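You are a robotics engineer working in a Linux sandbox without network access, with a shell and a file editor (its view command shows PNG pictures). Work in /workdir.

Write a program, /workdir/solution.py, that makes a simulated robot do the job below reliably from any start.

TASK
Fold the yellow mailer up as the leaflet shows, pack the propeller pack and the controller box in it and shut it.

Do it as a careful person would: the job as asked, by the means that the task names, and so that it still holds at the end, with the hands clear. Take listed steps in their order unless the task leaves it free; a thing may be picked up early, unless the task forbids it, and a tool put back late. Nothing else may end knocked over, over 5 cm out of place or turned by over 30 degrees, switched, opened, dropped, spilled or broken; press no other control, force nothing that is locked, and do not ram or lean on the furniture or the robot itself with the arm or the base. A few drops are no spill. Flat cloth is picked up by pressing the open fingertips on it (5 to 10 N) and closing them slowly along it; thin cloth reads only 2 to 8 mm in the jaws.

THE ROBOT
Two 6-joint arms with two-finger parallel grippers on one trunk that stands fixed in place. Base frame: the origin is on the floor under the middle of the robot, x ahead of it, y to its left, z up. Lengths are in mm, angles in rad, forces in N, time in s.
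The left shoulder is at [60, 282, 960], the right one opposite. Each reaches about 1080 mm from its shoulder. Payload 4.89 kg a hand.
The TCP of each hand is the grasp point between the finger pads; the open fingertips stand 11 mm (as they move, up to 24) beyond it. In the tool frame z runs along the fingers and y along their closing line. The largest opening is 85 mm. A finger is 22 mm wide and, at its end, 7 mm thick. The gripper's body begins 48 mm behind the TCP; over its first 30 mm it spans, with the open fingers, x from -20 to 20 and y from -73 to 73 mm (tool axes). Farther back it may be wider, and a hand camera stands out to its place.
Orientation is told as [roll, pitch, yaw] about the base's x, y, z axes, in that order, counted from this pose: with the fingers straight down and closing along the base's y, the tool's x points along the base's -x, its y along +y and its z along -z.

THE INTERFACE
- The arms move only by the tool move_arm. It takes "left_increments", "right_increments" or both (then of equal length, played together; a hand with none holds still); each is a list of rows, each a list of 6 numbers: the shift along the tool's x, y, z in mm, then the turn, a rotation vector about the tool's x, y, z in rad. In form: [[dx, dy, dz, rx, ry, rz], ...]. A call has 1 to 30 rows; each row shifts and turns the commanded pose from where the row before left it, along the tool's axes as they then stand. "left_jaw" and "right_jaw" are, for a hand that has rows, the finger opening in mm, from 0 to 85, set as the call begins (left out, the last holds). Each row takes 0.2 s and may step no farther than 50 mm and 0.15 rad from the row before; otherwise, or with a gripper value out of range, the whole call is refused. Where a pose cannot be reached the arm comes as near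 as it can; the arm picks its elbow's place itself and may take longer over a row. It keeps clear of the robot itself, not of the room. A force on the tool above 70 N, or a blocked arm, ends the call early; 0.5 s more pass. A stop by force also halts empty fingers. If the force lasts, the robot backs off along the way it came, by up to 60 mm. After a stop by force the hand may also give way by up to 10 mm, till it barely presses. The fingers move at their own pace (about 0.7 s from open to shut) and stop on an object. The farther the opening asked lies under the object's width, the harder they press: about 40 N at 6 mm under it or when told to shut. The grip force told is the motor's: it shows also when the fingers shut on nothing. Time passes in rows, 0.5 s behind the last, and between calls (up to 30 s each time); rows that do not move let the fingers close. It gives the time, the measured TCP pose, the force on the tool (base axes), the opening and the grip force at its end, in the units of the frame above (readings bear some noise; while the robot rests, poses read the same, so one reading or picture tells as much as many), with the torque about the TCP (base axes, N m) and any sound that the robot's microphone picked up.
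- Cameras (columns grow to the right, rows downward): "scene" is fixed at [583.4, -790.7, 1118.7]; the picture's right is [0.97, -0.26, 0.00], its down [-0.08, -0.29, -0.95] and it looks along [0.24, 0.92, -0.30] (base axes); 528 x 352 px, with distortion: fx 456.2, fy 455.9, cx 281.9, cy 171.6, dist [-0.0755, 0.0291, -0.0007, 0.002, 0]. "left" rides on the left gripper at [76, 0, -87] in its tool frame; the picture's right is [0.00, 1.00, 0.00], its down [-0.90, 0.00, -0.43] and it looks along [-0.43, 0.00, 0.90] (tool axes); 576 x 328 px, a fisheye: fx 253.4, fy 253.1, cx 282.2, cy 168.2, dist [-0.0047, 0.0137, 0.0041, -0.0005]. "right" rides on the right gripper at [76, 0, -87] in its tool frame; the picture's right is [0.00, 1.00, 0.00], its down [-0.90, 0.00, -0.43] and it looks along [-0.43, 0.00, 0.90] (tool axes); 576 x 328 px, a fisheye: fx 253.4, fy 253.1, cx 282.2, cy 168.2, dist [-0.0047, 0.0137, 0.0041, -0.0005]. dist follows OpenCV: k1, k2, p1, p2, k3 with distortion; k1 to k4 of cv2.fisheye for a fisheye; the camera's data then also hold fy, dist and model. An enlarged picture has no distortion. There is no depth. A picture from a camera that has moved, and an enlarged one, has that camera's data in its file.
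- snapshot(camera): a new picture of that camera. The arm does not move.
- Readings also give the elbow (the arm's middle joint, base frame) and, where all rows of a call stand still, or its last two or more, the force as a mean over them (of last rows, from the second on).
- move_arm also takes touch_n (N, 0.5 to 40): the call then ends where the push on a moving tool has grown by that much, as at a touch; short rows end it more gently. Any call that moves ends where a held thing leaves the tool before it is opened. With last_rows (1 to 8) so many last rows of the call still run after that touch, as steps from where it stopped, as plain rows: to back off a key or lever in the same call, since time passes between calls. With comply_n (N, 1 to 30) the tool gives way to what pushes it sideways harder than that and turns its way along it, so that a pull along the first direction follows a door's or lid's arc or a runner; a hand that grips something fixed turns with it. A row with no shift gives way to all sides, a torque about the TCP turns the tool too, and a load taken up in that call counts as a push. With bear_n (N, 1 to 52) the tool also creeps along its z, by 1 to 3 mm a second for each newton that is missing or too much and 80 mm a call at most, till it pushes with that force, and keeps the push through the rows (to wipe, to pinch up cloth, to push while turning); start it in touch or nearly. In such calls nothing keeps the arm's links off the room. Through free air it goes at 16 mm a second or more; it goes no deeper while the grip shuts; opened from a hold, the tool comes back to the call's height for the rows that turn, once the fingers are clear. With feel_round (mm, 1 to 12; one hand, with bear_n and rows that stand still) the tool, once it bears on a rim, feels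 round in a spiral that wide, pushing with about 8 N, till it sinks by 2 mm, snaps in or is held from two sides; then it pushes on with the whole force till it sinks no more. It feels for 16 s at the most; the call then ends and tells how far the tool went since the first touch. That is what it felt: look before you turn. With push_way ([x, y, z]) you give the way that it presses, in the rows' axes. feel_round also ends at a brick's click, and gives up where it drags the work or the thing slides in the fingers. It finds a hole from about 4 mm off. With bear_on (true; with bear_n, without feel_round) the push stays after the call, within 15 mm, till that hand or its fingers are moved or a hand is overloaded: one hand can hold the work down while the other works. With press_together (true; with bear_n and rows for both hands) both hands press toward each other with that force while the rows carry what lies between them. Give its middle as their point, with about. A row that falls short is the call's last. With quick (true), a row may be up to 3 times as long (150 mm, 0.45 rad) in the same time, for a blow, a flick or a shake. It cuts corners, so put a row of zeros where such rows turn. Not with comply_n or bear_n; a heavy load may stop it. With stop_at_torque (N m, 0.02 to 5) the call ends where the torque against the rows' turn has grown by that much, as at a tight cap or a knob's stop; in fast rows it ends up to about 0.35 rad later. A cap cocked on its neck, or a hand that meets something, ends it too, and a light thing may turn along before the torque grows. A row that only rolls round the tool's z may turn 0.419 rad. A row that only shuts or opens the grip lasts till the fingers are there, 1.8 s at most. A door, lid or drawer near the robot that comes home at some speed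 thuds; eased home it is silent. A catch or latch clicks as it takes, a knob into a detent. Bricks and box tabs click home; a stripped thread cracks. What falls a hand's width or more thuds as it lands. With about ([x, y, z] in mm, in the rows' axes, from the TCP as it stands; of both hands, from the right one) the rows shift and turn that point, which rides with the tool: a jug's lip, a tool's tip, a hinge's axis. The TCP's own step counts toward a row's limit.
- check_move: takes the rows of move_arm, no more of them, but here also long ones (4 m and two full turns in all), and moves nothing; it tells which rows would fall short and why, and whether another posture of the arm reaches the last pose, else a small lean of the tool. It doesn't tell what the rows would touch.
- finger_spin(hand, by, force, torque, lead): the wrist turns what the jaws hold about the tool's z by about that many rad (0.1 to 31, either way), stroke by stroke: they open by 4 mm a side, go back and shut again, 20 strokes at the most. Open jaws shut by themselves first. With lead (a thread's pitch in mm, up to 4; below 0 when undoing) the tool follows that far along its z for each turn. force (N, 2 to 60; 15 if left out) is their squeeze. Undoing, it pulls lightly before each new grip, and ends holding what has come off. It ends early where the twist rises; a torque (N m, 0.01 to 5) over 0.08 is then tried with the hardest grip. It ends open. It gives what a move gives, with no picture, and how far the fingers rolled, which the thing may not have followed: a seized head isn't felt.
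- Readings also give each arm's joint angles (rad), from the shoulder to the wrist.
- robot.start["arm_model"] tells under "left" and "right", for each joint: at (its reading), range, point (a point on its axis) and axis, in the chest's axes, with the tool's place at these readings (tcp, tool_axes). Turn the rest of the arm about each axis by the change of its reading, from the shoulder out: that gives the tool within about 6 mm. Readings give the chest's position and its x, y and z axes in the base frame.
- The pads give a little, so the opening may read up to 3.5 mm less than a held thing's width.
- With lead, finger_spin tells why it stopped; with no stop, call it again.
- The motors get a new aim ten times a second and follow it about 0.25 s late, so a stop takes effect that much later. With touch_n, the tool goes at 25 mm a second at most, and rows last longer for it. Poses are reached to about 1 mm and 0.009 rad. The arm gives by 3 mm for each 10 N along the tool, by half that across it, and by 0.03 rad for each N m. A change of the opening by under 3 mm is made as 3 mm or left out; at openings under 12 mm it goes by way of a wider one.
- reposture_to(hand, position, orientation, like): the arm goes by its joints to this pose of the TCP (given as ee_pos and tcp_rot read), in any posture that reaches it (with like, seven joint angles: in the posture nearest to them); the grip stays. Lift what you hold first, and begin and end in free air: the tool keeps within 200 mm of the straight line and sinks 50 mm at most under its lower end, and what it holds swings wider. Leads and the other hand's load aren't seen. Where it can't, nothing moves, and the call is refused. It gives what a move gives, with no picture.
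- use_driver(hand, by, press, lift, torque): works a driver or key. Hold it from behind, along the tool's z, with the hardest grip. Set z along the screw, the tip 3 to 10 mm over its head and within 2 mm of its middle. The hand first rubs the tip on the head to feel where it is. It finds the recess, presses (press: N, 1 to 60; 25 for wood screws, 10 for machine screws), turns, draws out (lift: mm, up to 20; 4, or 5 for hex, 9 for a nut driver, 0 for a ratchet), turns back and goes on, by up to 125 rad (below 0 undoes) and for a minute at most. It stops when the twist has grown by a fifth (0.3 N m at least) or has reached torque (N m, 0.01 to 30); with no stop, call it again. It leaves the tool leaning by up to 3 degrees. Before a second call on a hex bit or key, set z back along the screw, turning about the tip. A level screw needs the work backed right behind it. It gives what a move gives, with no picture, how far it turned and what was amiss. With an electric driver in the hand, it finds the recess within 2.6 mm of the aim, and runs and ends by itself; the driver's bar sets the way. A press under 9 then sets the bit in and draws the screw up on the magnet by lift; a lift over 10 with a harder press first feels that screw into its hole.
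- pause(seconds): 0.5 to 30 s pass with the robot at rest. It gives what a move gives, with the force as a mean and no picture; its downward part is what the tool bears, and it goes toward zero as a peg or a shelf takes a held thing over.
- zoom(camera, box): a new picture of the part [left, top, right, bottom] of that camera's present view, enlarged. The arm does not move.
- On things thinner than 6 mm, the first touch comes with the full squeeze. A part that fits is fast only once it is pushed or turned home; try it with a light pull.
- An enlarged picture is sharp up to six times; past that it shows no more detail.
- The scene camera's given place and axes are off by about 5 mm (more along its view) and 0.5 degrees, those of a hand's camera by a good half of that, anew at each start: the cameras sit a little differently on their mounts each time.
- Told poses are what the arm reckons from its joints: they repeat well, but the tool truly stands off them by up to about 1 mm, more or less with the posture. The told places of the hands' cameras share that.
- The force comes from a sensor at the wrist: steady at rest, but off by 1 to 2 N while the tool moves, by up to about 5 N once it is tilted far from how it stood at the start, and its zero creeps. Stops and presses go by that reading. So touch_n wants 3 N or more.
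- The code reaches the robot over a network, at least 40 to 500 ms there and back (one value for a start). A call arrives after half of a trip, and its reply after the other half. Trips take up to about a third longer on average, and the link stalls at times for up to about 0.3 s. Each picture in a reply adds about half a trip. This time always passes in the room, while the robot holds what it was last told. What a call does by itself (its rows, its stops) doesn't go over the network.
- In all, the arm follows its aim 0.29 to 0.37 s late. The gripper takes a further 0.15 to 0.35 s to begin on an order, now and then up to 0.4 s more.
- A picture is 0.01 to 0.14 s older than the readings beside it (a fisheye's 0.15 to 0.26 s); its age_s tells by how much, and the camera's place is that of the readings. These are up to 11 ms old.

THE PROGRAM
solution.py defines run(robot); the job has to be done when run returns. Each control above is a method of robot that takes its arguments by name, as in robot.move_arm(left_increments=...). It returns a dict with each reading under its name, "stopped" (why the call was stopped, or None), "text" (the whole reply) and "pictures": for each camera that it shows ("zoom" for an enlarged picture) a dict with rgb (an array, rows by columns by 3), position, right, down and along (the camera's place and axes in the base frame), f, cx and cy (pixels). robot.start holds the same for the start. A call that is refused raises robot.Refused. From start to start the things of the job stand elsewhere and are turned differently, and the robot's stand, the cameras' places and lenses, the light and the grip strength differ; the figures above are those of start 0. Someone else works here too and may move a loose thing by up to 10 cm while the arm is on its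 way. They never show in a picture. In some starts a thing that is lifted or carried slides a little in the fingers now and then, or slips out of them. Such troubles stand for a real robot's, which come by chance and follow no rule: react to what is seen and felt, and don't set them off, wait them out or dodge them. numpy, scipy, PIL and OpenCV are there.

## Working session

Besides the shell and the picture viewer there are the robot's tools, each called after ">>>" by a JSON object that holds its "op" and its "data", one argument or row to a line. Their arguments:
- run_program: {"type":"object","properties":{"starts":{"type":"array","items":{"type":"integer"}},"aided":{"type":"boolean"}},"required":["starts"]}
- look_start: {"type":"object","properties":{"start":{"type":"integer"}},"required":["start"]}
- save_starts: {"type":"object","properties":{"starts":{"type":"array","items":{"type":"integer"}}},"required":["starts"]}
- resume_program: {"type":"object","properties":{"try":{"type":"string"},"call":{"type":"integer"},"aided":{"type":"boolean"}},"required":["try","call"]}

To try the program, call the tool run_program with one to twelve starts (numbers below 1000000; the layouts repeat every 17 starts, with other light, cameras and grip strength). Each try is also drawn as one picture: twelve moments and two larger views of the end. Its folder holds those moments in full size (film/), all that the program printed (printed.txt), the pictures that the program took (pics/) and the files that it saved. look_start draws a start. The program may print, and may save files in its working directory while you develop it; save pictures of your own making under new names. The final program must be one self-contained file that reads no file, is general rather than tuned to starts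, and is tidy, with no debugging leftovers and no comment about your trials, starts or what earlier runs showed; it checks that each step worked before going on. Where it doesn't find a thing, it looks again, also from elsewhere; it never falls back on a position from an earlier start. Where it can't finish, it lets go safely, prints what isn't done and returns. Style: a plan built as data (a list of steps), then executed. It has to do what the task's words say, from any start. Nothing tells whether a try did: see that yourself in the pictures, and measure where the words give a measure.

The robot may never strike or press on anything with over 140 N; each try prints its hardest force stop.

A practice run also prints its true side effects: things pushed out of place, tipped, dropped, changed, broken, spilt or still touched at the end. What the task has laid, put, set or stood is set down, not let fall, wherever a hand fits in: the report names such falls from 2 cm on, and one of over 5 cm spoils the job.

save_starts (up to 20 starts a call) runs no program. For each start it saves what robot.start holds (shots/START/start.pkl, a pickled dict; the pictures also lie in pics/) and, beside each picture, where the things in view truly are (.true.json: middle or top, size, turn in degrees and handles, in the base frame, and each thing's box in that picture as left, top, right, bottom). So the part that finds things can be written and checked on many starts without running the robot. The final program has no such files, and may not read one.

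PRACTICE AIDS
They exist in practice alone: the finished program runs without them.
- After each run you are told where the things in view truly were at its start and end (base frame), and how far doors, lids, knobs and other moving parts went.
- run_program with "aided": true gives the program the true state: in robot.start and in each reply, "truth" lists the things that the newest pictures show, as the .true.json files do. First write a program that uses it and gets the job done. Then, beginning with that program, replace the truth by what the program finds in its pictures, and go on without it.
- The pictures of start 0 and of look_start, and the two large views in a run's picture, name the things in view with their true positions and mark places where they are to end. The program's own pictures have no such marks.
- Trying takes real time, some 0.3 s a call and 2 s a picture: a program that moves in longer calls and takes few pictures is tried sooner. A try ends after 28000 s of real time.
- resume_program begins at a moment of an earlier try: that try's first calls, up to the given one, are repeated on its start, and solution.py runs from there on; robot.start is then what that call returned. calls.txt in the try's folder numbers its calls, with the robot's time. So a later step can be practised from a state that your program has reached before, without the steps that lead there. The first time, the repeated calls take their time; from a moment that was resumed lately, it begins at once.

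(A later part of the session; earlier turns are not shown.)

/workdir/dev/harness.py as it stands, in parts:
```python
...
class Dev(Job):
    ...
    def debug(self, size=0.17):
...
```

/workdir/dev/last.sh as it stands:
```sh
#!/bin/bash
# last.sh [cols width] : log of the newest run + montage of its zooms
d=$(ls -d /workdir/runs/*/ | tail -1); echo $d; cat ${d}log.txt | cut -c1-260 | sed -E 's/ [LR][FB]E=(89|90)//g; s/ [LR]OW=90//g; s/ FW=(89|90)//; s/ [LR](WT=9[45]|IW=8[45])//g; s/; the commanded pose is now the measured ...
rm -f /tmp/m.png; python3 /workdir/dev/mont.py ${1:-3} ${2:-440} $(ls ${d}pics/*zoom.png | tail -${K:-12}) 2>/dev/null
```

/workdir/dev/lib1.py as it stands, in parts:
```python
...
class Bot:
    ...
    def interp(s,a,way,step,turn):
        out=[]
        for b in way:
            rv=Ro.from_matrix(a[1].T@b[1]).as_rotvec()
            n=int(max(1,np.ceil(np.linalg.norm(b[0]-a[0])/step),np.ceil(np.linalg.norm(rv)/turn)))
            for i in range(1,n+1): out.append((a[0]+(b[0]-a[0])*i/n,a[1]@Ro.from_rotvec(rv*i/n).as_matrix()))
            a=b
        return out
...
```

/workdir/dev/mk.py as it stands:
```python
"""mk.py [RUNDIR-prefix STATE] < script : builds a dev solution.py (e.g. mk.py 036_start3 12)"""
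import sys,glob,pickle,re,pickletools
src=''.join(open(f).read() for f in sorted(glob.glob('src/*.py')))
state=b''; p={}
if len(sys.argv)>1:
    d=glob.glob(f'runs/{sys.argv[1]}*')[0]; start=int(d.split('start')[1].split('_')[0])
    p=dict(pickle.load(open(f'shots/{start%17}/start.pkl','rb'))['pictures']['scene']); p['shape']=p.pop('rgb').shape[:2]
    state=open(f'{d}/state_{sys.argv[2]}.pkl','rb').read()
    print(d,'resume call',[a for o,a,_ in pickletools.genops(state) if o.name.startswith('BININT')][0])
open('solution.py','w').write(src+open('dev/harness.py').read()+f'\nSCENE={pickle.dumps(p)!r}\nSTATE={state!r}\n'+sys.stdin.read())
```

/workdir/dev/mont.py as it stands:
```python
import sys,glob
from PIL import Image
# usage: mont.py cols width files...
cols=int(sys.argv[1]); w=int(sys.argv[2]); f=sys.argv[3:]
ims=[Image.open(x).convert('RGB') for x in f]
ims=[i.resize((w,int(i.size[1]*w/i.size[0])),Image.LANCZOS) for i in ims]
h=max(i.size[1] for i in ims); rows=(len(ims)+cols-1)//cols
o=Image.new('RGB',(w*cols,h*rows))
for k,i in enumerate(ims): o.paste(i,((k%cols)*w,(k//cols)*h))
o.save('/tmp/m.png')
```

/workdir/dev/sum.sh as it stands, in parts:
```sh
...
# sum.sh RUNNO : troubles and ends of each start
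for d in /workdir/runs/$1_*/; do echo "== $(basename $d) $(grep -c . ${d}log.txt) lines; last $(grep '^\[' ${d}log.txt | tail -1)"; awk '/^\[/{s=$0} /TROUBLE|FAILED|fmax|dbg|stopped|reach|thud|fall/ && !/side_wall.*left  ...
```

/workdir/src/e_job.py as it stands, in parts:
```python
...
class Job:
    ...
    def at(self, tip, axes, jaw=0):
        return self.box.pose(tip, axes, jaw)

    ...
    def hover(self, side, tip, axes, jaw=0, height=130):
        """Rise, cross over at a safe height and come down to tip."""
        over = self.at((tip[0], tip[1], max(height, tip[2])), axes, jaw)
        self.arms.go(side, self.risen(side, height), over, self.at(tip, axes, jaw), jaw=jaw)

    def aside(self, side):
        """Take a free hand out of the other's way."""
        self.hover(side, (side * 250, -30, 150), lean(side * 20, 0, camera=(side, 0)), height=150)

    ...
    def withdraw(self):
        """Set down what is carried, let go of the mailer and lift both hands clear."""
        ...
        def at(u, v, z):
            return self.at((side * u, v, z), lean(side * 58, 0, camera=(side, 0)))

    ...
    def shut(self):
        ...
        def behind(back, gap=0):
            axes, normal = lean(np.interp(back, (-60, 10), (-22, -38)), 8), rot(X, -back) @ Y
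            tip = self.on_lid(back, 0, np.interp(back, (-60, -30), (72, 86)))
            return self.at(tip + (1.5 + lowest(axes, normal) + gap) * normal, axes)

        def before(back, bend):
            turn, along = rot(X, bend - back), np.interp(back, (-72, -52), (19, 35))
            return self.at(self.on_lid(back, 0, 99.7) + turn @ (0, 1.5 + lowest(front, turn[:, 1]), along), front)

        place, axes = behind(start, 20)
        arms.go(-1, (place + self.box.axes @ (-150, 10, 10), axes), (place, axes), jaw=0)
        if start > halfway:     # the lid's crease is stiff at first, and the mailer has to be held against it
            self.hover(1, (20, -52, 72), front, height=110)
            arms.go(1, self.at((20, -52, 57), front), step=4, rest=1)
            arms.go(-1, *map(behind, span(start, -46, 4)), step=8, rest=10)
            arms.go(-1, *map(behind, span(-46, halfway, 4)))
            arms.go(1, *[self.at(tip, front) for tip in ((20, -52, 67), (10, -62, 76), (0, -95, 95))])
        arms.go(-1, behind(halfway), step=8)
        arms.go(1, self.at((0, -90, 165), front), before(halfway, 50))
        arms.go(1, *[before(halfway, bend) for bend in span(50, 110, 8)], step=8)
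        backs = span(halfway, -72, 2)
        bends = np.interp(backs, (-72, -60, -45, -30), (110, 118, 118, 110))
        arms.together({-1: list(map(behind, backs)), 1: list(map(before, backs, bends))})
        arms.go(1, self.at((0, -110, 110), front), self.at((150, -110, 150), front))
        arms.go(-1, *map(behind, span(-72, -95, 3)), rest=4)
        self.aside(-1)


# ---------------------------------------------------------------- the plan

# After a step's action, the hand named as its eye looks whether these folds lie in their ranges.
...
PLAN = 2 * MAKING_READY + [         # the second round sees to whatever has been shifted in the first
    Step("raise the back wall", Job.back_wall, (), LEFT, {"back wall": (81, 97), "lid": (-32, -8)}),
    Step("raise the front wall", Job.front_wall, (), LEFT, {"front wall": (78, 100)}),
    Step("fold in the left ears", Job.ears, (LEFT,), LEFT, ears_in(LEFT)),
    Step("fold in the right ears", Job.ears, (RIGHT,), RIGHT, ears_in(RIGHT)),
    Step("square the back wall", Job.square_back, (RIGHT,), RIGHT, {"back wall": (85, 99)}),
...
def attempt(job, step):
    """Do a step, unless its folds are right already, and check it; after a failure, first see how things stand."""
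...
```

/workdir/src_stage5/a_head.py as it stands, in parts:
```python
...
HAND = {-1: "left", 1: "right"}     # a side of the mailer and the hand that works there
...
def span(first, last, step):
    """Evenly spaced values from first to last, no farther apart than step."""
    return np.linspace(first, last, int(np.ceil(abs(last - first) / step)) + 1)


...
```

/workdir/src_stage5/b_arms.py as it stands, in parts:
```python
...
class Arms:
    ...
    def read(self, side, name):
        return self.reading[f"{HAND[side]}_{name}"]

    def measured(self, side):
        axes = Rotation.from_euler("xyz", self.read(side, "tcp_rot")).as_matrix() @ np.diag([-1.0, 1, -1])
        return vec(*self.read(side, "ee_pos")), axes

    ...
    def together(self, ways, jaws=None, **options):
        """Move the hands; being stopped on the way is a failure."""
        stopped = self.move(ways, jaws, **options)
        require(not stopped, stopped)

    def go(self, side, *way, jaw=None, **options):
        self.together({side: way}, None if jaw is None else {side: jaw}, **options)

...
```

```bash
cd /workdir
python3 - <<'E'
p='src/e_job.py'; s=open(p).read()
a=s.index("        place, axes = behind(start, 20)"); b=s.index("# ---------------------------------------------------------------- the plan")
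s=s[:a]+'''        place, axes = behind(start, 20)
        arms.go(-1, (place + self.box.axes @ (-150, 10, 10), axes), (place, axes), jaw=0)
        if start > halfway:     # the lid's crease is stiff at first, and the mailer has to be held against it
            self.hover(1, (20, -52, 72), front, height=110)
            arms.go(1, self.at((20, -52, 57), front), step=4, rest=1)
            arms.go(-1, *map(behind, span(start, -46, 4)), step=8, rest=10)
            arms.go(-1, *map(behind, span(-46, halfway, 4)))
            arms.go(1, *[self.at(tip, front) for tip in ((20, -52, 67), (10, -62, 76), (0, -95, 95))])
        if start > -60:         # the flap is not behind the front wall yet
            arms.go(-1, behind(halfway), step=8)
            arms.go(1, self.at((0, -90, 165), front), before(halfway, 50))
            arms.go(1, *[before(halfway, bend) for bend in span(50, 110, 8)], step=8)
            backs = span(halfway, -72, 2)
            bends = np.interp(backs, (-72, -60, -45, -30), (110, 118, 118, 110))
            arms.together({-1: list(map(behind, backs)), 1: list(map(before, backs, bends))})
            arms.go(1, self.at((0, -110, 110), front), self.at((150, -110, 150), front))
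        arms.go(-1, *map(behind, span(-72, -100, 2)), step=8, rest=4)
        self.aside(-1)


'''+s[b:]
open(p,'w').write(s)
E
python3 dev/mk.py 049_start13 23 <<'E'
def script(j):
    j.robot.n=337; j.arms.aim={s:j.arms.measured(s) for s in HAND}; j.holding=set(); j.arms.jaw={-1:0,1:0}
    j.withdraw(); j.attempt=1; attempt(j,PLAN[23]); j.debug()
E
```

```text
runs/049_start13 resume call 316
```

>>> {"op": "resume_program", "data": {
  "try": "049_start13",
  "call": 337,
  "aided": true
}}

```text
start 13: the program ran to its end; ended at 903 s after 22 calls; force stops 0; side effects: none; picture: runs/053_start13/film.png
truly, at the start (base frame, mm): yellow mailer middle [755.0, 24.0, 752.0], turned -87.0 degrees; propeller pack middle [701.0, 290.0, 758.0], turned -156.0 degrees; yellow mailer inside top [759.0, 24.0, 753.0], turned -87.0 degrees; controller box middle [881.0, -240.0, 759.0], turned 103.0 degrees; yellow mailer left inner wall middle [745.0, 212.0, 752.0], turned to -0.0 degrees (shut 90.0, open 0.0); yellow mailer left front ear middle [668.0, 127.0, 752.0], turned to -0.0 degrees (shut 90.0, open 0.0); yellow mailer left wall top middle [747.0, 178.0, 752.0], turned to -0.0 degrees (shut 90.0, open 0.0); yellow mailer right front ear middle [680.0, -88.0, 752.0], turned to -0.0 degrees (shut 90.0, open 0.0); yellow mailer left outer wall middle [749.0, 144.0, 752.0], turned to 0.0 degrees (shut 90.0, open 0.0); yellow mailer right inner wall middle [766.0, -165.0, 752.0], turned to -0.0 degrees (shut 90.0, open 0.0); yellow mailer right wall top middle [764.0, -131.0, 752.0], turned to -0.0 degrees (shut 90.0, open 0.0); yellow mailer right outer wall middle [762.0, -96.0, 752.0], turned to 0.0 degrees (shut 90.0, open 0.0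); yellow mailer front wall middle [673.0, 19.0, 752.0], turned to -0.0 degrees (shut 90.0, open 0.0); yellow mailer left back ear middle [831.0, 136.0, 752.0], turned to -0.0 degrees (shut 90.0, open 0.0)
truly, at the end (base frame, mm): yellow mailer middle [672.0, 43.0, 752.0], turned -84.0 degrees; propeller pack middle [672.0, 45.0, 780.0], turned 95.0 degrees; yellow mailer inside top [676.0, 44.0, 753.0], turned -84.0 degrees; controller box middle [681.0, 42.0, 762.0], turned -173.0 degrees; yellow mailer left lid wing middle [660.0, 120.0, 826.0], turned to 88.2 degrees (shut 90.0, open 0.0); yellow mailer left wall top middle [663.0, 128.0, 814.0], turned to 94.8 degrees (shut 90.0, open 0.0); yellow mailer tuck flap middle [619.0, 38.0, 861.0], turned to 67.5 degrees (shut 90.0, open 0.0); yellow mailer left outer wall middle [662.0, 131.0, 783.0], turned to 89.6 degrees (shut 90.0, open 0.0); yellow mailer left front ear middle [634.0, 125.0, 781.0], turned to 89.5 degrees (shut 90.0, open 0.0); yellow mailer left inner wall middle [663.0, 124.0, 783.0], turned to 84.5 degrees (shut 90.0, open 0.0); yellow mailer right lid wing middle [677.0, -34.0, 826.0], turned to 88.2 degrees (shut 90.0, open 0.0); yellow mailer left back ear middle [691.0, 131.0, 781.0], turned to 89.5 degrees (shut 90.0, open 0.0); yellow mailer right wall top middle [682.0, -41.0, 814.0], turned to 91.9 degrees (shut 90.0, open 0.0); yellow mailer lid middle [682.0, 45.0, 845.0], turned to 51.6 degrees (shut 90.0, open 0.0); yellow mailer right front ear middle [653.0, -44.0, 781.0], turned to 89.5 degrees (shut 90.0, open 0.0); yellow mailer right outer wall middle [682.0, -45.0, 783.0], turned to 89.6 degrees (shut 90.0, open 0.0)
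truly, parts that move: yellow mailer left inner wall turns from 90 (shut) to 0 (open) degrees: -0 at the start, -0 to 99.3 on the way, 84.5 at the end; yellow mailer left front ear turns from 90 (shut) to 0 (open) degrees: -0 at the start, -27.9 to 161 on the way, 89.5 at the end; yellow mailer left wall top turns from 90 (shut) to 0 (open) degrees: -0 at the start, -0 to 99.6 on the way, 94.8 at the end; yellow mailer right front ear turns from 90 (shut) to 0 (open) degrees: -0 at the start, -27.9 to 160.7 on the way, 89.5 at the end; yellow mailer left outer wall turns from 90 (shut) to 0 (open) degrees: 0 at the start, -0.3 to 90.4 on the way, 89.6 at the end; yellow mailer right inner wall turns from 90 (shut) to 0 (open) degrees: -0 at the start, -0 to 101.9 on the way, 87.5 at the end; yellow mailer right wall top turns from 90 (shut) to 0 (open) degrees: -0 at the start, -0 to 93.4 on the way, 91.9 at the end; yellow mailer right outer wall turns from 90 (shut) to 0 (open) degrees: 0 at the start, 0 to 90.4 on the way, 89.6 at the end
```

```bash
cd /workdir; dev/last.sh 2 500 | sed -E 's/ [LR](WT=9[3-5]|IW=8[4-7])//g; s/array//g'; grep -E " shut:" runs/053_start13/detail.txt | cut -c1-130 | sed 's/ w0.0//g'; ls runs/053_start13/film; python3 dev/mont.py 4 400 $(ls runs/053_start13/film/*.png | tail -12)
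```

```text
/workdir/runs/053_start13/
    #345 saw BW=94 LID=45 TF=69 | LID=46 LW=88 RW=88 TF=69 box [659.0, 42.0] -83.0 tilt 0 err [ 2.1  1.4 -0.2]
    #359 saw BW=94 LID=49 TF=68 | LID=52 LW=88 RW=88 TF=68 box [672.0, 43.0] -84.0 tilt 0 err [1.8 1.3 0.1]
FAILED the lid stands at 49 degrees, the tuck flap stands at 68 degrees
  #348 872.6 shut:1008 L FL [0.9, 2.2, 0.3] FR [0.1, -0.5, -0.3]
  #349 874.0 shut:1016 L FL [0.8, 2.1, 0.9] FR [0.1, -0.4, 0.0]
  #350 877.7 shut:1017 R FL [1.1, 1.6, 0.9] FR [0.3, 0.2, 0.9]
  #351 880.3 shut:1018 R FL [0.9, 1.7, 0.8] FR [0.2, 0.0, 0.9]
  #352 883.6 shut:1021 LR FL [0.9, 2.1, 1.9] FR [0.7, 0.1, 1.2]
  #353 885.6 shut:1022 R FL [1.2, 2.5, 1.9] FR [1.0, -0.2, 0.5]
  #354 890.1 shut:1023 L FL [-6.3, 3.7, 25.8] FR [0.8, -0.6, 0.3]
00_0s.png
01_44s.png
02_76s.png
03_124s.png
04_157s.png
05_229s.png
06_285s.png
07_402s.png
08_502s.png
09_690s.png
10_812s.png
11_903s.pngls: cannot access '/workdir/runs/053_start13/pics/*zoom.png': No such file or directory
```

View /tmp/m.png

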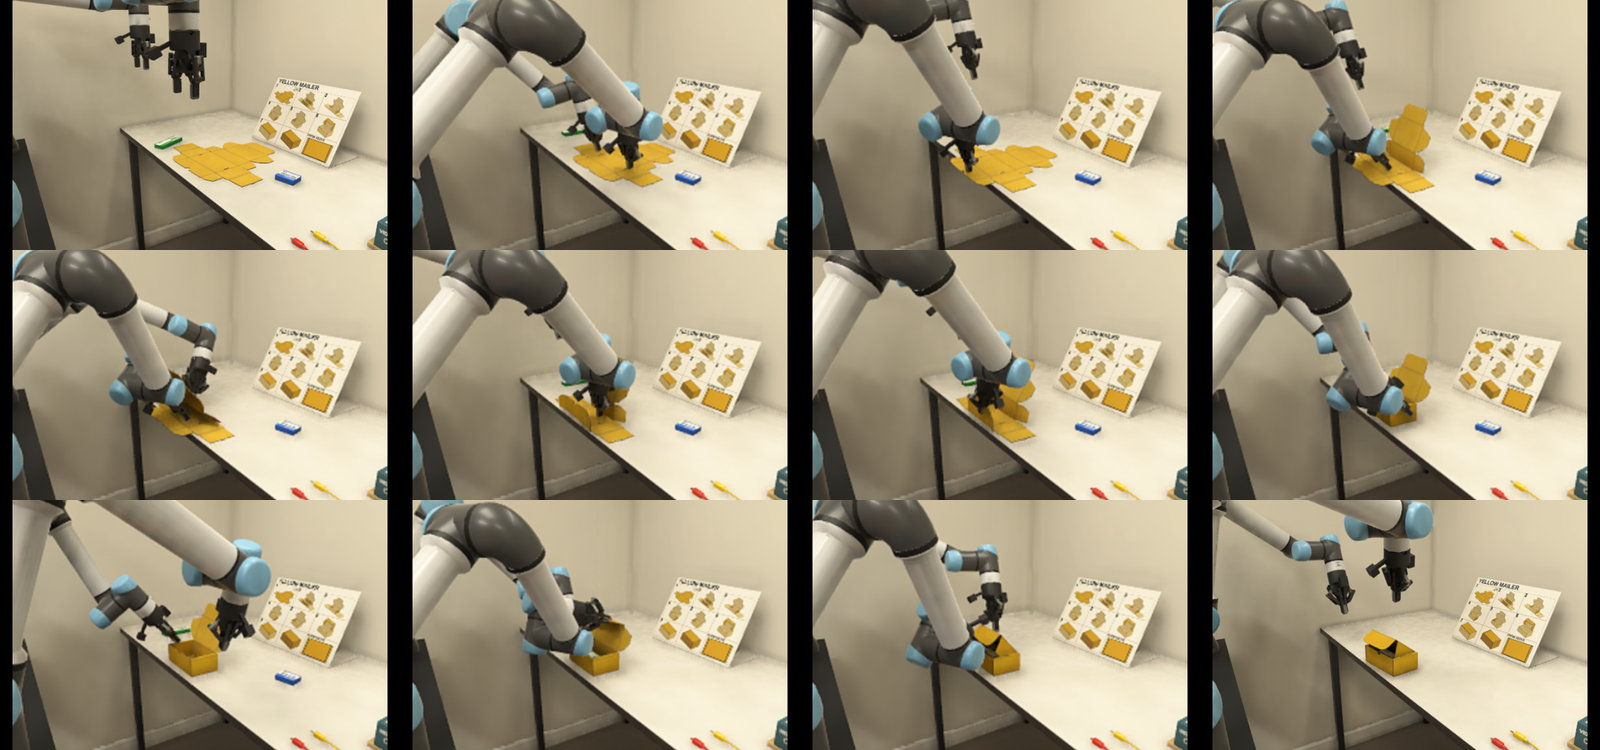

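```bash
cd /workdir
cp src/*.py src_stage5/; cat src/*.py > solution.py; python3 -m pyflakes solution.py 2>&1 | head; wc -l solution.py
```

```text
python3.13: No module named pyflakes
1101 solution.py
```

>>> {"op": "run_program", "data": {
  "starts": [24,32,33,19,30,20]
}}

```text
start 24: the program ran to its end; ended at 576 s after 215 calls; force stops 0; side effects: none; picture: runs/054_start24/film.png
truly, at the start (base frame, mm): yellow mailer middle [768.0, 114.0, 752.0], turned -76.0 degrees; propeller pack middle [759.0, 360.0, 760.0], turned -38.0 degrees; yellow mailer inside top [772.0, 115.0, 753.0], turned -76.0 degrees; controller box middle [951.0, -176.0, 759.0], turned -127.0 degrees; yellow mailer left inner wall middle [723.0, 297.0, 751.0], turned to 0.0 degrees (shut 90.0, open 0.0); yellow mailer left wall top middle [731.0, 264.0, 751.0], turned to -0.0 degrees (shut 90.0, open 0.0); yellow mailer left outer wall middle [739.0, 230.0, 751.0], turned to -0.0 degrees (shut 90.0, open 0.0); yellow mailer left front ear middle [663.0, 199.0, 752.0], turned to -0.0 degrees (shut 90.0, open 0.0); yellow mailer left back ear middle [821.0, 238.0, 751.0], turned to 0.0 degrees (shut 90.0, open 0.0); yellow mailer left lid wing middle [904.0, 251.0, 751.0], turned to 0.0 degrees (shut 90.0, open 0.0); yellow mailer right front ear middle [715.0, -10.0, 752.0], turned to -0.0 degrees (shut 90.0, open 0.0); yellow mailer front wall middle [688.0, 94.0, 752.0], turned to -0.0 degrees (shut 90.0, open 0.0); yellow mailer back wall middle [849.0, 134.0, 751.0], turned to 0.0 degrees (shut 90.0, open 0.0); yellow mailer lid middle [928.0, 154.0, 751.0], turned to -0.0 degrees (shut 90.0, open 0.0); yellow mailer right inner wall middle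 [814.0, -69.0, 751.0], turned to 0.0 degrees (shut 90.0, open 0.0); yellow mailer right wall top middle [805.0, -36.0, 751.0], turned to 0.0 degrees (shut 90.0, open 0.0)
truly, at the end (base frame, mm): yellow mailer middle [655.0, 36.0, 751.0], turned -93.0 degrees; propeller pack middle [815.0, 444.0, 758.0], turned 0.0 degrees; yellow mailer inside top [659.0, 36.0, 753.0], turned -93.0 degrees; controller box middle [798.0, -330.0, 759.0], turned 180.0 degrees; yellow mailer right lid wing middle [731.0, -68.0, 859.0], turned to 0.3 degrees (shut 90.0, open 0.0); yellow mailer tuck flap middle [770.0, 30.0, 929.0], turned to 1.0 degrees (shut 90.0, open 0.0); yellow mailer left lid wing middle [741.0, 132.0, 859.0], turned to 0.9 degrees (shut 90.0, open 0.0); yellow mailer lid middle [736.0, 32.0, 859.0], turned to -18.2 degrees (shut 90.0, open 0.0); yellow mailer right front ear middle [619.0, -48.0, 783.0], turned to 88.0 degrees (shut 90.0, open 0.0); yellow mailer right back ear middle [683.0, -51.0, 784.0], turned to 88.5 degrees (shut 90.0, open 0.0); yellow mailer right inner wall middle [645.0, -153.0, 752.0], turned to -0.0 degrees (shut 90.0, open 0.0); yellow mailer left front ear middle [628.0, 121.0, 783.0], turned to 93.4 degrees (shut 90.0, open 0.0); yellow mailer left inner wall middle [664.0, 225.0, 752.0], turned to -0.0 degrees (shut 90.0, open 0.0); yellow mailer right wall top middle [646.0, -119.0, 752.0], turned to -0.0 degrees (shut 90.0, open 0.0); yellow mailer left back ear middle [692.0, 121.0, 784.0], turned to 85.1 degrees (shut 90.0, open 0.0); yellow mailer left wall top middle [663.0, 191.0, 752.0], turned to 0.0 degrees (shut 90.0, open 0.0)
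truly, parts that move: yellow mailer left inner wall turns from 90 (shut) to 0 (open) degrees: 0 at the start, 0 to 0 on the way, -0 at the end; yellow mailer left wall top turns from 90 (shut) to 0 (open) degrees: -0 at the start, -0 to -0 on the way, 0 at the end; yellow mailer left outer wall turns from 90 (shut) to 0 (open) degrees: -0 at the start, -0.5 to 0.4 on the way, 0.3 at the end; yellow mailer left front ear turns from 90 (shut) to 0 (open) degrees: -0 at the start, -19.8 to 164.2 on the way, 93.4 at the end; yellow mailer left back ear turns from 90 (shut) to 0 (open) degrees: 0 at the start, -23 to 149.9 on the way, 85.1 at the end; yellow mailer left lid wing turns from 90 (shut) to 0 (open) degrees: 0 at the start, 0 to 1 on the way, 0.9 at the end; yellow mailer right front ear turns from 90 (shut) to 0 (open) degrees: -0 at the start, -19.8 to 155 on the way, 88 at the end; yellow mailer front wall turns from 90 (shut) to 0 (open) degrees: -0 at the start, -2.6 to 143.5 on the way, 85.7 at the end
Trouble with 'raise the front wall': stopped in row 4 (right hand): the held thing left the tool; the commanded pose is now the measured one
Trouble with 'square the back wall': the back wall stands at 83 degrees
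Trouble with 'square the back wall': the back wall stands at 83 degrees
Trouble with 'square the back wall': the back wall stands at 83 degrees
Trouble with 'square the back wall': the back wall stands at 82 degrees
Not done: square the back wall; roll the right wall over its ears; roll the left wall over its ears; open the lid wide; press the left wall home; press the right wall home; pack the controller box; pack the propeller pack; fold the tuck flap; fold the right wing; fold the left wing; shut the lid

start 32: the program ran to its end; ended at 585 s after 214 calls; force stops 0; side effects: none; picture: runs/054_start32/film.png
truly, at the start (base frame, mm): yellow mailer middle [746.0, -50.0, 751.0], turned -58.0 degrees; propeller pack middle [743.0, 241.0, 758.0], turned 136.0 degrees; yellow mailer inside top [749.0, -48.0, 753.0], turned -58.0 degrees; controller box middle [863.0, -329.0, 759.0], turned -129.0 degrees; yellow mailer left inner wall middle [646.0, 111.0, 751.0], turned to -0.0 degrees (shut 90.0, open 0.0); yellow mailer right front ear middle [733.0, -184.0, 751.0], turned to -0.0 degrees (shut 90.0, open 0.0); yellow mailer left wall top middle [664.0, 82.0, 751.0], turned to -0.0 degrees (shut 90.0, open 0.0); red plug middle [652.0, -552.0, 757.0], turned 0.0 degrees; yellow mailer left outer wall middle [683.0, 52.0, 751.0], turned to -0.0 degrees (shut 90.0, open 0.0); yellow mailer front wall middle [676.0, -94.0, 751.0], turned to 0.0 degrees (shut 90.0, open 0.0); yellow mailer left back ear middle [759.0, 84.0, 751.0], turned to 0.0 degrees (shut 90.0, open 0.0); yellow plug middle [715.0, -560.0, 756.0], turned 0.0 degrees; yellow mailer right wall top middle [827.0, -182.0, 751.0], turned to -0.0 degrees (shut 90.0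, open 0.0); yellow mailer right inner wall middle [845.0, -211.0, 751.0], turned to -0.0 degrees (shut 90.0, open 0.0); yellow mailer right outer wall middle [809.0, -152.0, 751.0], turned to -0.0 degrees (shut 90.0, open 0.0); yellow mailer left lid wing middle [833.0, 122.0, 751.0], turned to 0.0 degrees (shut 90.0, open 0.0)
truly, at the end (base frame, mm): yellow mailer middle [676.0, 41.0, 751.0], turned -93.0 degrees; propeller pack middle [801.0, 408.0, 758.0], turned 180.0 degrees; yellow mailer inside top [680.0, 41.0, 753.0], turned -93.0 degrees; controller box middle [863.0, -329.0, 759.0], turned -129.0 degrees; yellow mailer right lid wing middle [742.0, -62.0, 861.0], turned to 0.2 degrees (shut 90.0, open 0.0); yellow mailer tuck flap middle [777.0, 36.0, 933.0], turned to 0.3 degrees (shut 90.0, open 0.0); yellow mailer left lid wing middle [752.0, 138.0, 861.0], turned to 0.6 degrees (shut 90.0, open 0.0); yellow mailer right wall top middle [671.0, -44.0, 814.0], turned to 93.3 degrees (shut 90.0, open 0.0); yellow mailer lid middle [747.0, 38.0, 861.0], turned to -21.2 degrees (shut 90.0, open 0.0); yellow mailer right outer wall middle [671.0, -47.0, 783.0], turned to 89.6 degrees (shut 90.0, open 0.0); yellow mailer right inner wall middle [671.0, -40.0, 783.0], turned to 86.0 degrees (shut 90.0, open 0.0); yellow mailer left front ear middle [651.0, 126.0, 782.0], turned to 94.1 degrees (shut 90.0, open 0.0); yellow mailer left inner wall middle [686.0, 230.0, 753.0], turned to -0.0 degrees (shut 90.0, open 0.0); yellow mailer left wall top middle [684.0, 196.0, 752.0], turned to 0.2 degrees (shut 90.0, open 0.0); yellow mailer left back ear middle [710.0, 126.0, 782.0], turned to 87.3 degrees (shut 90.0, open 0.0)
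truly, parts that move: yellow mailer left inner wall turns from 90 (shut) to 0 (open) degrees: -0 at the start, -0 to 0.1 on the way, -0 at the end; yellow mailer right front ear turns from 90 (shut) to 0 (open) degrees: -0 at the start, -27.4 to 160.7 on the way, 89.5 at the end; yellow mailer left wall top turns from 90 (shut) to 0 (open) degrees: -0 at the start, -0 to 0.6 on the way, 0.2 at the end; yellow mailer left outer wall turns from 90 (shut) to 0 (open) degrees: -0 at the start, -0.1 to 12.8 on the way, 0.4 at the end; yellow mailer front wall turns from 90 (shut) to 0 (open) degrees: 0 at the start, -2.7 to 146.3 on the way, 90 at the end; yellow mailer left back ear turns from 90 (shut) to 0 (open) degrees: 0 at the start, -45.4 to 153.7 on the way, 87.3 at the end; yellow mailer right wall top turns from 90 (shut) to 0 (open) degrees: -0 at the start, -0 to 99.2 on the way, 93.3 at the end; yellow mailer right inner wall turns from 90 (shut) to 0 (open) degrees: -0 at the start, -0 to 99.5 on the way, 86 at the end
Trouble with 'roll the left wall over its ears': stopped in row 11 (left hand): the arm was blocked (forearm on something outside); the commanded pose is now the measured one
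Trouble with 'roll the left wall over its ears': stopped in row 12 (left hand): the arm was blocked (forearm on something outside); the commanded pose is now the measured one
Trouble with 'roll the left wall over its ears': stopped in row 12 (left hand): the arm was blocked (forearm on something outside); the commanded pose is now the measured one
Trouble with 'roll the left wall over its ears': stopped in row 12 (left hand): the arm was blocked (forearm on something outside); the commanded pose is now the measured one
Not done: roll the left wall over its ears; open the lid wide; press the left wall home; press the right wall home; pack the controller box; pack the propeller pack; fold the tuck flap; fold the right wing; fold the left wing; shut the lid

start 33: the program ran to its end; ended at 860 s after 311 calls; force stops 0; side effects: none; picture: runs/054_start33/film.png
truly, at the start (base frame, mm): yellow mailer middle [751.0, 65.0, 752.0], turned -72.0 degrees; propeller pack middle [899.0, 332.0, 758.0], turned -142.0 degrees; yellow mailer inside top [755.0, 66.0, 753.0], turned -72.0 degrees; controller box middle [888.0, -271.0, 759.0], turned -124.0 degrees; yellow mailer left inner wall middle [693.0, 244.0, 752.0], turned to -0.0 degrees (shut 90.0, open 0.0); yellow mailer left wall top middle [703.0, 212.0, 752.0], turned to -0.0 degrees (shut 90.0, open 0.0); yellow mailer left front ear middle [640.0, 142.0, 752.0], turned to -0.0 degrees (shut 90.0, open 0.0); yellow mailer left outer wall middle [714.0, 179.0, 752.0], turned to 0.0 degrees (shut 90.0, open 0.0); red plug middle [651.0, -453.0, 757.0], turned 0.0 degrees; yellow mailer left back ear middle [796.0, 192.0, 752.0], turned to -0.0 degrees (shut 90.0, open 0.0); yellow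 mailer front wall middle [673.0, 39.0, 752.0], turned to -0.0 degrees (shut 90.0, open 0.0); yellow plug middle [714.0, -460.0, 756.0], turned 0.0 degrees; yellow mailer left lid wing middle [877.0, 211.0, 752.0], turned to -0.0 degrees (shut 90.0, open 0.0)
truly, at the end (base frame, mm): yellow mailer middle [686.0, 39.0, 751.0], turned -90.0 degrees; propeller pack middle [681.0, 42.0, 779.0], turned 89.0 degrees; yellow mailer inside top [690.0, 39.0, 753.0], turned -90.0 degrees; controller box middle [689.0, 36.0, 762.0], turned -180.0 degrees; yellow mailer right wall top middle [686.0, -47.0, 814.0], turned to 92.0 degrees (shut 90.0, open 0.0); yellow mailer left wall top middle [687.0, 124.0, 814.0], turned to 91.0 degrees (shut 90.0, open 0.0); yellow mailer right lid wing middle [687.0, -39.0, 789.0], turned to 89.0 degrees (shut 90.0, open 0.0); yellow mailer right outer wall middle [686.0, -50.0, 783.0], turned to 89.6 degrees (shut 90.0, open 0.0); yellow mailer right inner wall middle [686.0, -43.0, 784.0], turned to 87.3 degrees (shut 90.0, open 0.0); yellow mailer left lid wing middle [688.0, 116.0, 789.0], turned to 89.0 degrees (shut 90.0, open 0.0); yellow mailer left outer wall middle [687.0, 127.0, 783.0], turned to 89.6 degrees (shut 90.0, open 0.0); yellow mailer left inner wall middle [687.0, 120.0, 784.0], turned to 88.4 degrees (shut 90.0, open 0.0); yellow mailer lid middle [687.0, 39.0, 812.0], turned to 91.4 degrees (shut 90.0, open 0.0)
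truly, parts that move: yellow mailer left inner wall turns from 90 (shut) to 0 (open) degrees: -0 at the start, -0 to 109.5 on the way, 88.4 at the end; yellow mailer left wall top turns from 90 (shut) to 0 (open) degrees: -0 at the start, -0 to 99.3 on the way, 91 at the end; yellow mailer left front ear turns from 90 (shut) to 0 (open) degrees: -0 at the start, -25.9 to 165.7 on the way, 89.4 at the end; yellow mailer left outer wall turns from 90 (shut) to 0 (open) degrees: 0 at the start, 0 to 90.4 on the way, 89.6 at the end; yellow mailer left back ear turns from 90 (shut) to 0 (open) degrees: -0 at the start, -44 to 154.7 on the way, 89.5 at the end; yellow mailer front wall turns from 90 (shut) to 0 (open) degrees: -0 at the start, -2.7 to 145.7 on the way, 89.2 at the end; yellow mailer left lid wing turns from 90 (shut) to 0 (open) degrees: -0 at the start, -0 to 157.7 on the way, 89 at the end; yellow mailer right inner wall turns from 90 (shut) to 0 (open) degrees: -0 at the start, -0 to 109.5 on the way, 87.3 at the end
The mailer is packed and shut.

start 19: the program ran to its end; ended at 832 s after 338 calls; force stops 0; side effects: none; picture: runs/054_start19/film.png
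truly, at the start (base frame, mm): yellow mailer middle [797.0, -49.0, 752.0], turned -2.0 degrees; propeller pack middle [733.0, 333.0, 758.0], turned -6.0 degrees; yellow mailer inside top [798.0, -45.0, 753.0], turned -2.0 degrees; controller box middle [862.0, -325.0, 759.0], turned -41.0 degrees; red plug middle [651.0, -453.0, 757.0], turned 0.0 degrees; yellow plug middle [714.0, -460.0, 756.0], turned 0.0 degrees; yellow mailer left front ear middle [687.0, -126.0, 752.0], turned to -0.0 degrees (shut 90.0, open 0.0); yellow mailer front wall middle [794.0, -132.0, 752.0], turned to -0.0 degrees (shut 90.0, open 0.0); yellow mailer left lid wing middle [704.0, 119.0, 752.0], turned to -0.0 degrees (shut 90.0, open 0.0); yellow mailer tuck flap middle [807.0, 193.0, 752.0], turned to 0.0 degrees (shut 90.0, open 0.0); yellow mailer right front ear middle [902.0, -135.0, 752.0], turned to -0.0 degrees (shut 90.0, open 0.0); yellow mailer left outer wall middle [678.0, -44.0, 752.0], turned to -0.0 degrees (shut 90.0, open 0.0); yellow mailer left wall top middle [643.0, -43.0, 752.0], turned to -0.0 degrees (shut 90.0, open 0.0); yellow mailer left inner wall middle [609.0, -42.0, 752.0], turned to -0.0 degrees (shut 90.0, open 0.0); yellow mailer lid middle [804.0, 115.0, 752.0], turned to 0.0 degrees (shut 90.0, open 0.0); yellow mailer left back ear middle [693.0, 37.0, 752.0], turned to -0.0 degrees (shut 90.0, open 0.0)
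truly, at the end (base frame, mm): yellow mailer middle [682.0, 39.0, 751.0], turned -88.0 degrees; propeller pack middle [676.0, 40.0, 779.0], turned -89.0 degrees; yellow mailer inside top [686.0, 39.0, 753.0], turned -88.0 degrees; controller box middle [685.0, 38.0, 762.0], turned 3.0 degrees; yellow mailer right wall top middle [685.0, -46.0, 814.0], turned to 93.0 degrees (shut 90.0, open 0.0); yellow mailer left wall top middle [679.0, 124.0, 814.0], turned to 92.9 degrees (shut 90.0, open 0.0); yellow mailer right lid wing middle [686.0, -38.0, 789.0], turned to 89.8 degrees (shut 90.0, open 0.0); yellow mailer right outer wall middle [685.0, -50.0, 783.0], turned to 89.6 degrees (shut 90.0, open 0.0); yellow mailer right inner wall middle [685.0, -43.0, 783.0], turned to 86.3 degrees (shut 90.0, open 0.0); yellow mailer left lid wing middle [680.0, 116.0, 789.0], turned to 89.0 degrees (shut 90.0, open 0.0); yellow mailer left outer wall middle [679.0, 127.0, 783.0], turned to 89.6 degrees (shut 90.0, open 0.0); yellow mailer left inner wall middle [679.0, 120.0, 784.0], turned to 86.4 degrees (shut 90.0, open 0.0); yellow mailer lid middle [682.0, 39.0, 812.0], turned to 91.5 degrees (shut 90.0, open 0.0)
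truly, parts that move: yellow mailer left front ear turns from 90 (shut) to 0 (open) degrees: -0 at the start, -21.4 to 168.5 on the way, 89.4 at the end; yellow mailer front wall turns from 90 (shut) to 0 (open) degrees: -0 at the start, -2.7 to 144.1 on the way, 89.2 at the end; yellow mailer left lid wing turns from 90 (shut) to 0 (open) degrees: -0 at the start, -0.4 to 157.4 on the way, 89 at the end; yellow mailer tuck flap turns from 90 (shut) to 0 (open) degrees: 0 at the start, 0 to 155.1 on the way, 88.1 at the end; yellow mailer right front ear turns from 90 (shut) to 0 (open) degrees: -0 at the start, -21.4 to 156 on the way, 89.4 at the end; yellow mailer left outer wall turns from 90 (shut) to 0 (open) degrees: -0 at the start, -0.1 to 90.4 on the way, 89.6 at the end; yellow mailer left wall top turns from 90 (shut) to 0 (open) degrees: -0 at the start, -0 to 99.2 on the way, 92.9 at the end; yellow mailer left inner wall turns from 90 (shut) to 0 (open) degrees: -0 at the start, -0 to 110.2 on the way, 86.4 at the end
The mailer is packed and shut.

start 30: the program ran to its end; ended at 790 s after 324 calls; force stops 0; side effects: none; picture: runs/054_start30/film.png
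truly, at the start (base frame, mm): yellow mailer middle [755.0, 24.0, 752.0], turned -87.0 degrees; propeller pack middle [701.0, 290.0, 758.0], turned -156.0 degrees; yellow mailer inside top [759.0, 24.0, 753.0], turned -87.0 degrees; controller box middle [881.0, -240.0, 759.0], turned 103.0 degrees; yellow mailer left inner wall middle [745.0, 212.0, 752.0], turned to -0.0 degrees (shut 90.0, open 0.0); yellow mailer left wall top middle [747.0, 178.0, 752.0], turned to -0.0 degrees (shut 90.0, open 0.0); yellow mailer left outer wall middle [749.0, 144.0, 752.0], turned to 0.0 degrees (shut 90.0, open 0.0); yellow mailer left front ear middle [668.0, 127.0, 752.0], turned to -0.0 degrees (shut 90.0, open 0.0); yellow mailer left back ear middle [831.0, 136.0, 752.0], turned to -0.0 degrees (shut 90.0, open 0.0); red plug middle [651.0, -503.0, 757.0], turned 0.0 degrees; yellow mailer front wall middle [673.0, 19.0, 752.0], turned to -0.0 degrees (shut 90.0, open 0.0); yellow mailer left lid wing middle [914.0, 133.0, 752.0], turned to -0.0 degrees (shut 90.0, open 0.0); yellow plug middle [714.0, -510.0, 756.0], turned 0.0 degrees; yellow mailer back wall middle [838.0, 28.0, 752.0], turned to -0.0 degrees (shut 90.0, open 0.0)
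truly, at the end (base frame, mm): yellow mailer middle [673.0, 46.0, 751.0], turned -89.0 degrees; propeller pack middle [667.0, 46.0, 779.0], turned 91.0 degrees; yellow mailer inside top [677.0, 46.0, 753.0], turned -89.0 degrees; controller box middle [677.0, 45.0, 762.0], turned -178.0 degrees; yellow mailer right wall top middle [674.0, -39.0, 815.0], turned to 89.5 degrees (shut 90.0, open 0.0); yellow mailer left wall top middle [671.0, 131.0, 814.0], turned to 93.1 degrees (shut 90.0, open 0.0); yellow mailer right lid wing middle [676.0, -31.0, 789.0], turned to 90.0 degrees (shut 90.0, open 0.0); yellow mailer right outer wall middle [675.0, -42.0, 783.0], turned to 89.6 degrees (shut 90.0, open 0.0); yellow mailer left lid wing middle [673.0, 124.0, 789.0], turned to 89.0 degrees (shut 90.0, open 0.0); yellow mailer right inner wall middle [674.0, -35.0, 784.0], turned to 89.8 degrees (shut 90.0, open 0.0); yellow mailer left outer wall middle [671.0, 135.0, 783.0], turned to 89.6 degrees (shut 90.0, open 0.0); yellow mailer left inner wall middle [671.0, 128.0, 783.0], turned to 86.3 degrees (shut 90.0, open 0.0); yellow mailer lid middle [673.0, 46.0, 812.0], turned to 91.4 degrees (shut 90.0, open 0.0)
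truly, parts that move: yellow mailer left inner wall turns from 90 (shut) to 0 (open) degrees: -0 at the start, -0 to 99.4 on the way, 86.3 at the end; yellow mailer left wall top turns from 90 (shut) to 0 (open) degrees: -0 at the start, -0 to 99.5 on the way, 93.1 at the end; yellow mailer left outer wall turns from 90 (shut) to 0 (open) degrees: 0 at the start, 0 to 90.4 on the way, 89.6 at the end; yellow mailer left front ear turns from 90 (shut) to 0 (open) degrees: -0 at the start, -24.9 to 155.8 on the way, 89.4 at the end; yellow mailer left back ear turns from 90 (shut) to 0 (open) degrees: -0 at the start, -40.8 to 154.4 on the way, 89.5 at the end; yellow mailer front wall turns from 90 (shut) to 0 (open) degrees: -0 at the start, -2.6 to 145.4 on the way, 89.2 at the end; yellow mailer left lid wing turns from 90 (shut) to 0 (open) degrees: -0 at the start, -0 to 161.1 on the way, 89 at the end; yellow mailer back wall turns from 90 (shut) to 0 (open) degrees: -0 at the start, -0.2 to 150.1 on the way, 91.2 at the end
The mailer is packed and shut.

start 20: the program ran to its end; ended at 564 s after 205 calls; force stops 0; side effects: none; picture: runs/054_start20/film.png
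truly, at the start (base frame, mm): yellow mailer middle [789.0, 75.0, 752.0], turned -107.0 degrees; propeller pack middle [1000.0, 315.0, 758.0], turned 56.0 degrees; yellow mailer inside top [793.0, 73.0, 753.0], turned -107.0 degrees; controller box middle [814.0, -266.0, 759.0], turned -113.0 degrees; yellow mailer right inner wall middle [733.0, -106.0, 752.0], turned to -0.0 degrees (shut 90.0, open 0.0); yellow mailer right wall top middle [743.0, -73.0, 752.0], turned to -0.0 degrees (shut 90.0, open 0.0); yellow mailer left front ear middle [743.0, 201.0, 752.0], turned to -0.0 degrees (shut 90.0, open 0.0); yellow mailer right front ear middle [679.0, -4.0, 752.0], turned to -0.0 degrees (shut 90.0, open 0.0); yellow mailer left inner wall middle [845.0, 255.0, 752.0], turned to -0.0 degrees (shut 90.0, open 0.0); yellow mailer right outer wall middle [754.0, -40.0, 752.0], turned to 0.0 degrees (shut 90.0, open 0.0); yellow mailer left wall top middle [835.0, 222.0, 752.0], turned to -0.0 degrees (shut 90.0, open 0.0); red plug middle [701.0, -403.0, 757.0], turned 0.0 degrees; yellow mailer left outer wall middle [825.0, 189.0, 752.0], turned to 0.0 degrees (shut 90.0, open 0.0); yellow mailer right back ear middle [835.0, -52.0, 752.0], turned to -0.0 degrees (shut 90.0, open 0.0); yellow plug middle [764.0, -410.0, 756.0], turned 0.0 degrees; yellow mailer front wall middle [710.0, 99.0, 752.0], turned to -0.0 degrees (shut 90.0, open 0.0)
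truly, at the end (base frame, mm): yellow mailer middle [730.0, 41.0, 751.0], turned -90.0 degrees; propeller pack middle [850.0, 410.0, 758.0], turned 0.0 degrees; yellow mailer inside top [734.0, 41.0, 753.0], turned -90.0 degrees; controller box middle [847.0, -366.0, 759.0], turned 180.0 degrees; yellow mailer right lid wing middle [810.0, -58.0, 859.0], turned to 0.0 degrees (shut 90.0, open 0.0); yellow mailer left lid wing middle [810.0, 142.0, 860.0], turned to 0.9 degrees (shut 90.0, open 0.0); yellow mailer tuck flap middle [842.0, 42.0, 931.0], turned to 0.9 degrees (shut 90.0, open 0.0); yellow mailer right front ear middle [700.0, -42.0, 783.0], turned to 93.0 degrees (shut 90.0, open 0.0); yellow mailer left front ear middle [700.0, 125.0, 783.0], turned to 92.9 degrees (shut 90.0, open 0.0); yellow mailer right inner wall middle [731.0, -147.0, 752.0], turned to 0.0 degrees (shut 90.0, open 0.0); yellow mailer left inner wall middle [730.0, 230.0, 752.0], turned to -0.0 degrees (shut 90.0, open 0.0); yellow mailer lid middle [810.0, 42.0, 860.0], turned to -17.0 degrees (shut 90.0, open 0.0); yellow mailer right back ear middle [763.0, -45.0, 784.0], turned to 85.9 degrees (shut 90.0, open 0.0)
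truly, parts that move: yellow mailer right inner wall turns from 90 (shut) to 0 (open) degrees: -0 at the start, -0 to -0 on the way, 0 at the end; yellow mailer right wall top turns from 90 (shut) to 0 (open) degrees: -0 at the start, -0 to 0.1 on the way, 0 at the end; yellow mailer left front ear turns from 90 (shut) to 0 (open) degrees: -0 at the start, -25 to 162.9 on the way, 92.9 at the end; yellow mailer right front ear turns from 90 (shut) to 0 (open) degrees: -0 at the start, -25 to 163.1 on the way, 93 at the end; yellow mailer left inner wall turns from 90 (shut) to 0 (open) degrees: -0 at the start, -0 to -0 on the way, -0 at the end; yellow mailer right outer wall turns from 90 (shut) to 0 (open) degrees: 0 at the start, 0 to 0.3 on the way, 0.3 at the end; yellow mailer left wall top turns from 90 (shut) to 0 (open) degrees: -0 at the start, -0 to -0 on the way, -0 at the end; yellow mailer left outer wall turns from 90 (shut) to 0 (open) degrees: 0 at the start, -0.1 to 0.2 on the way, 0.2 at the end
Trouble with 'square the back wall': the back wall stands at 84 degrees
Trouble with 'square the back wall': the back wall stands at 84 degrees
Trouble with 'square the back wall': the back wall stands at 84 degrees
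Trouble with 'square the back wall': the back wall stands at 84 degrees
Not done: square the back wall; roll the right wall over its ears; roll the left wall over its ears; open the lid wide; press the left wall home; press the right wall home; pack the controller box; pack the propeller pack; fold the tuck flap; fold the right wing; fold the left wing; shut the lid
```

```bash
cd /workdir
grep -n -B3 -A1 -i "block" runs/054_start32/calls.txt | cut -c1-220 | head -24; ls runs/054_start32 runs/054_start32/film
```

```text
runs/054_start32:
calls.txt
film
film.png
pics
printed.txt
solution.py

runs/054_start32/film:
00_0s.png
01_32s.png
02_61s.png
03_83s.png
04_112s.png
05_145s.png
06_189s.png
07_237s.png
08_299s.png
09_376s.png
10_477s.png
11_585s.png
```

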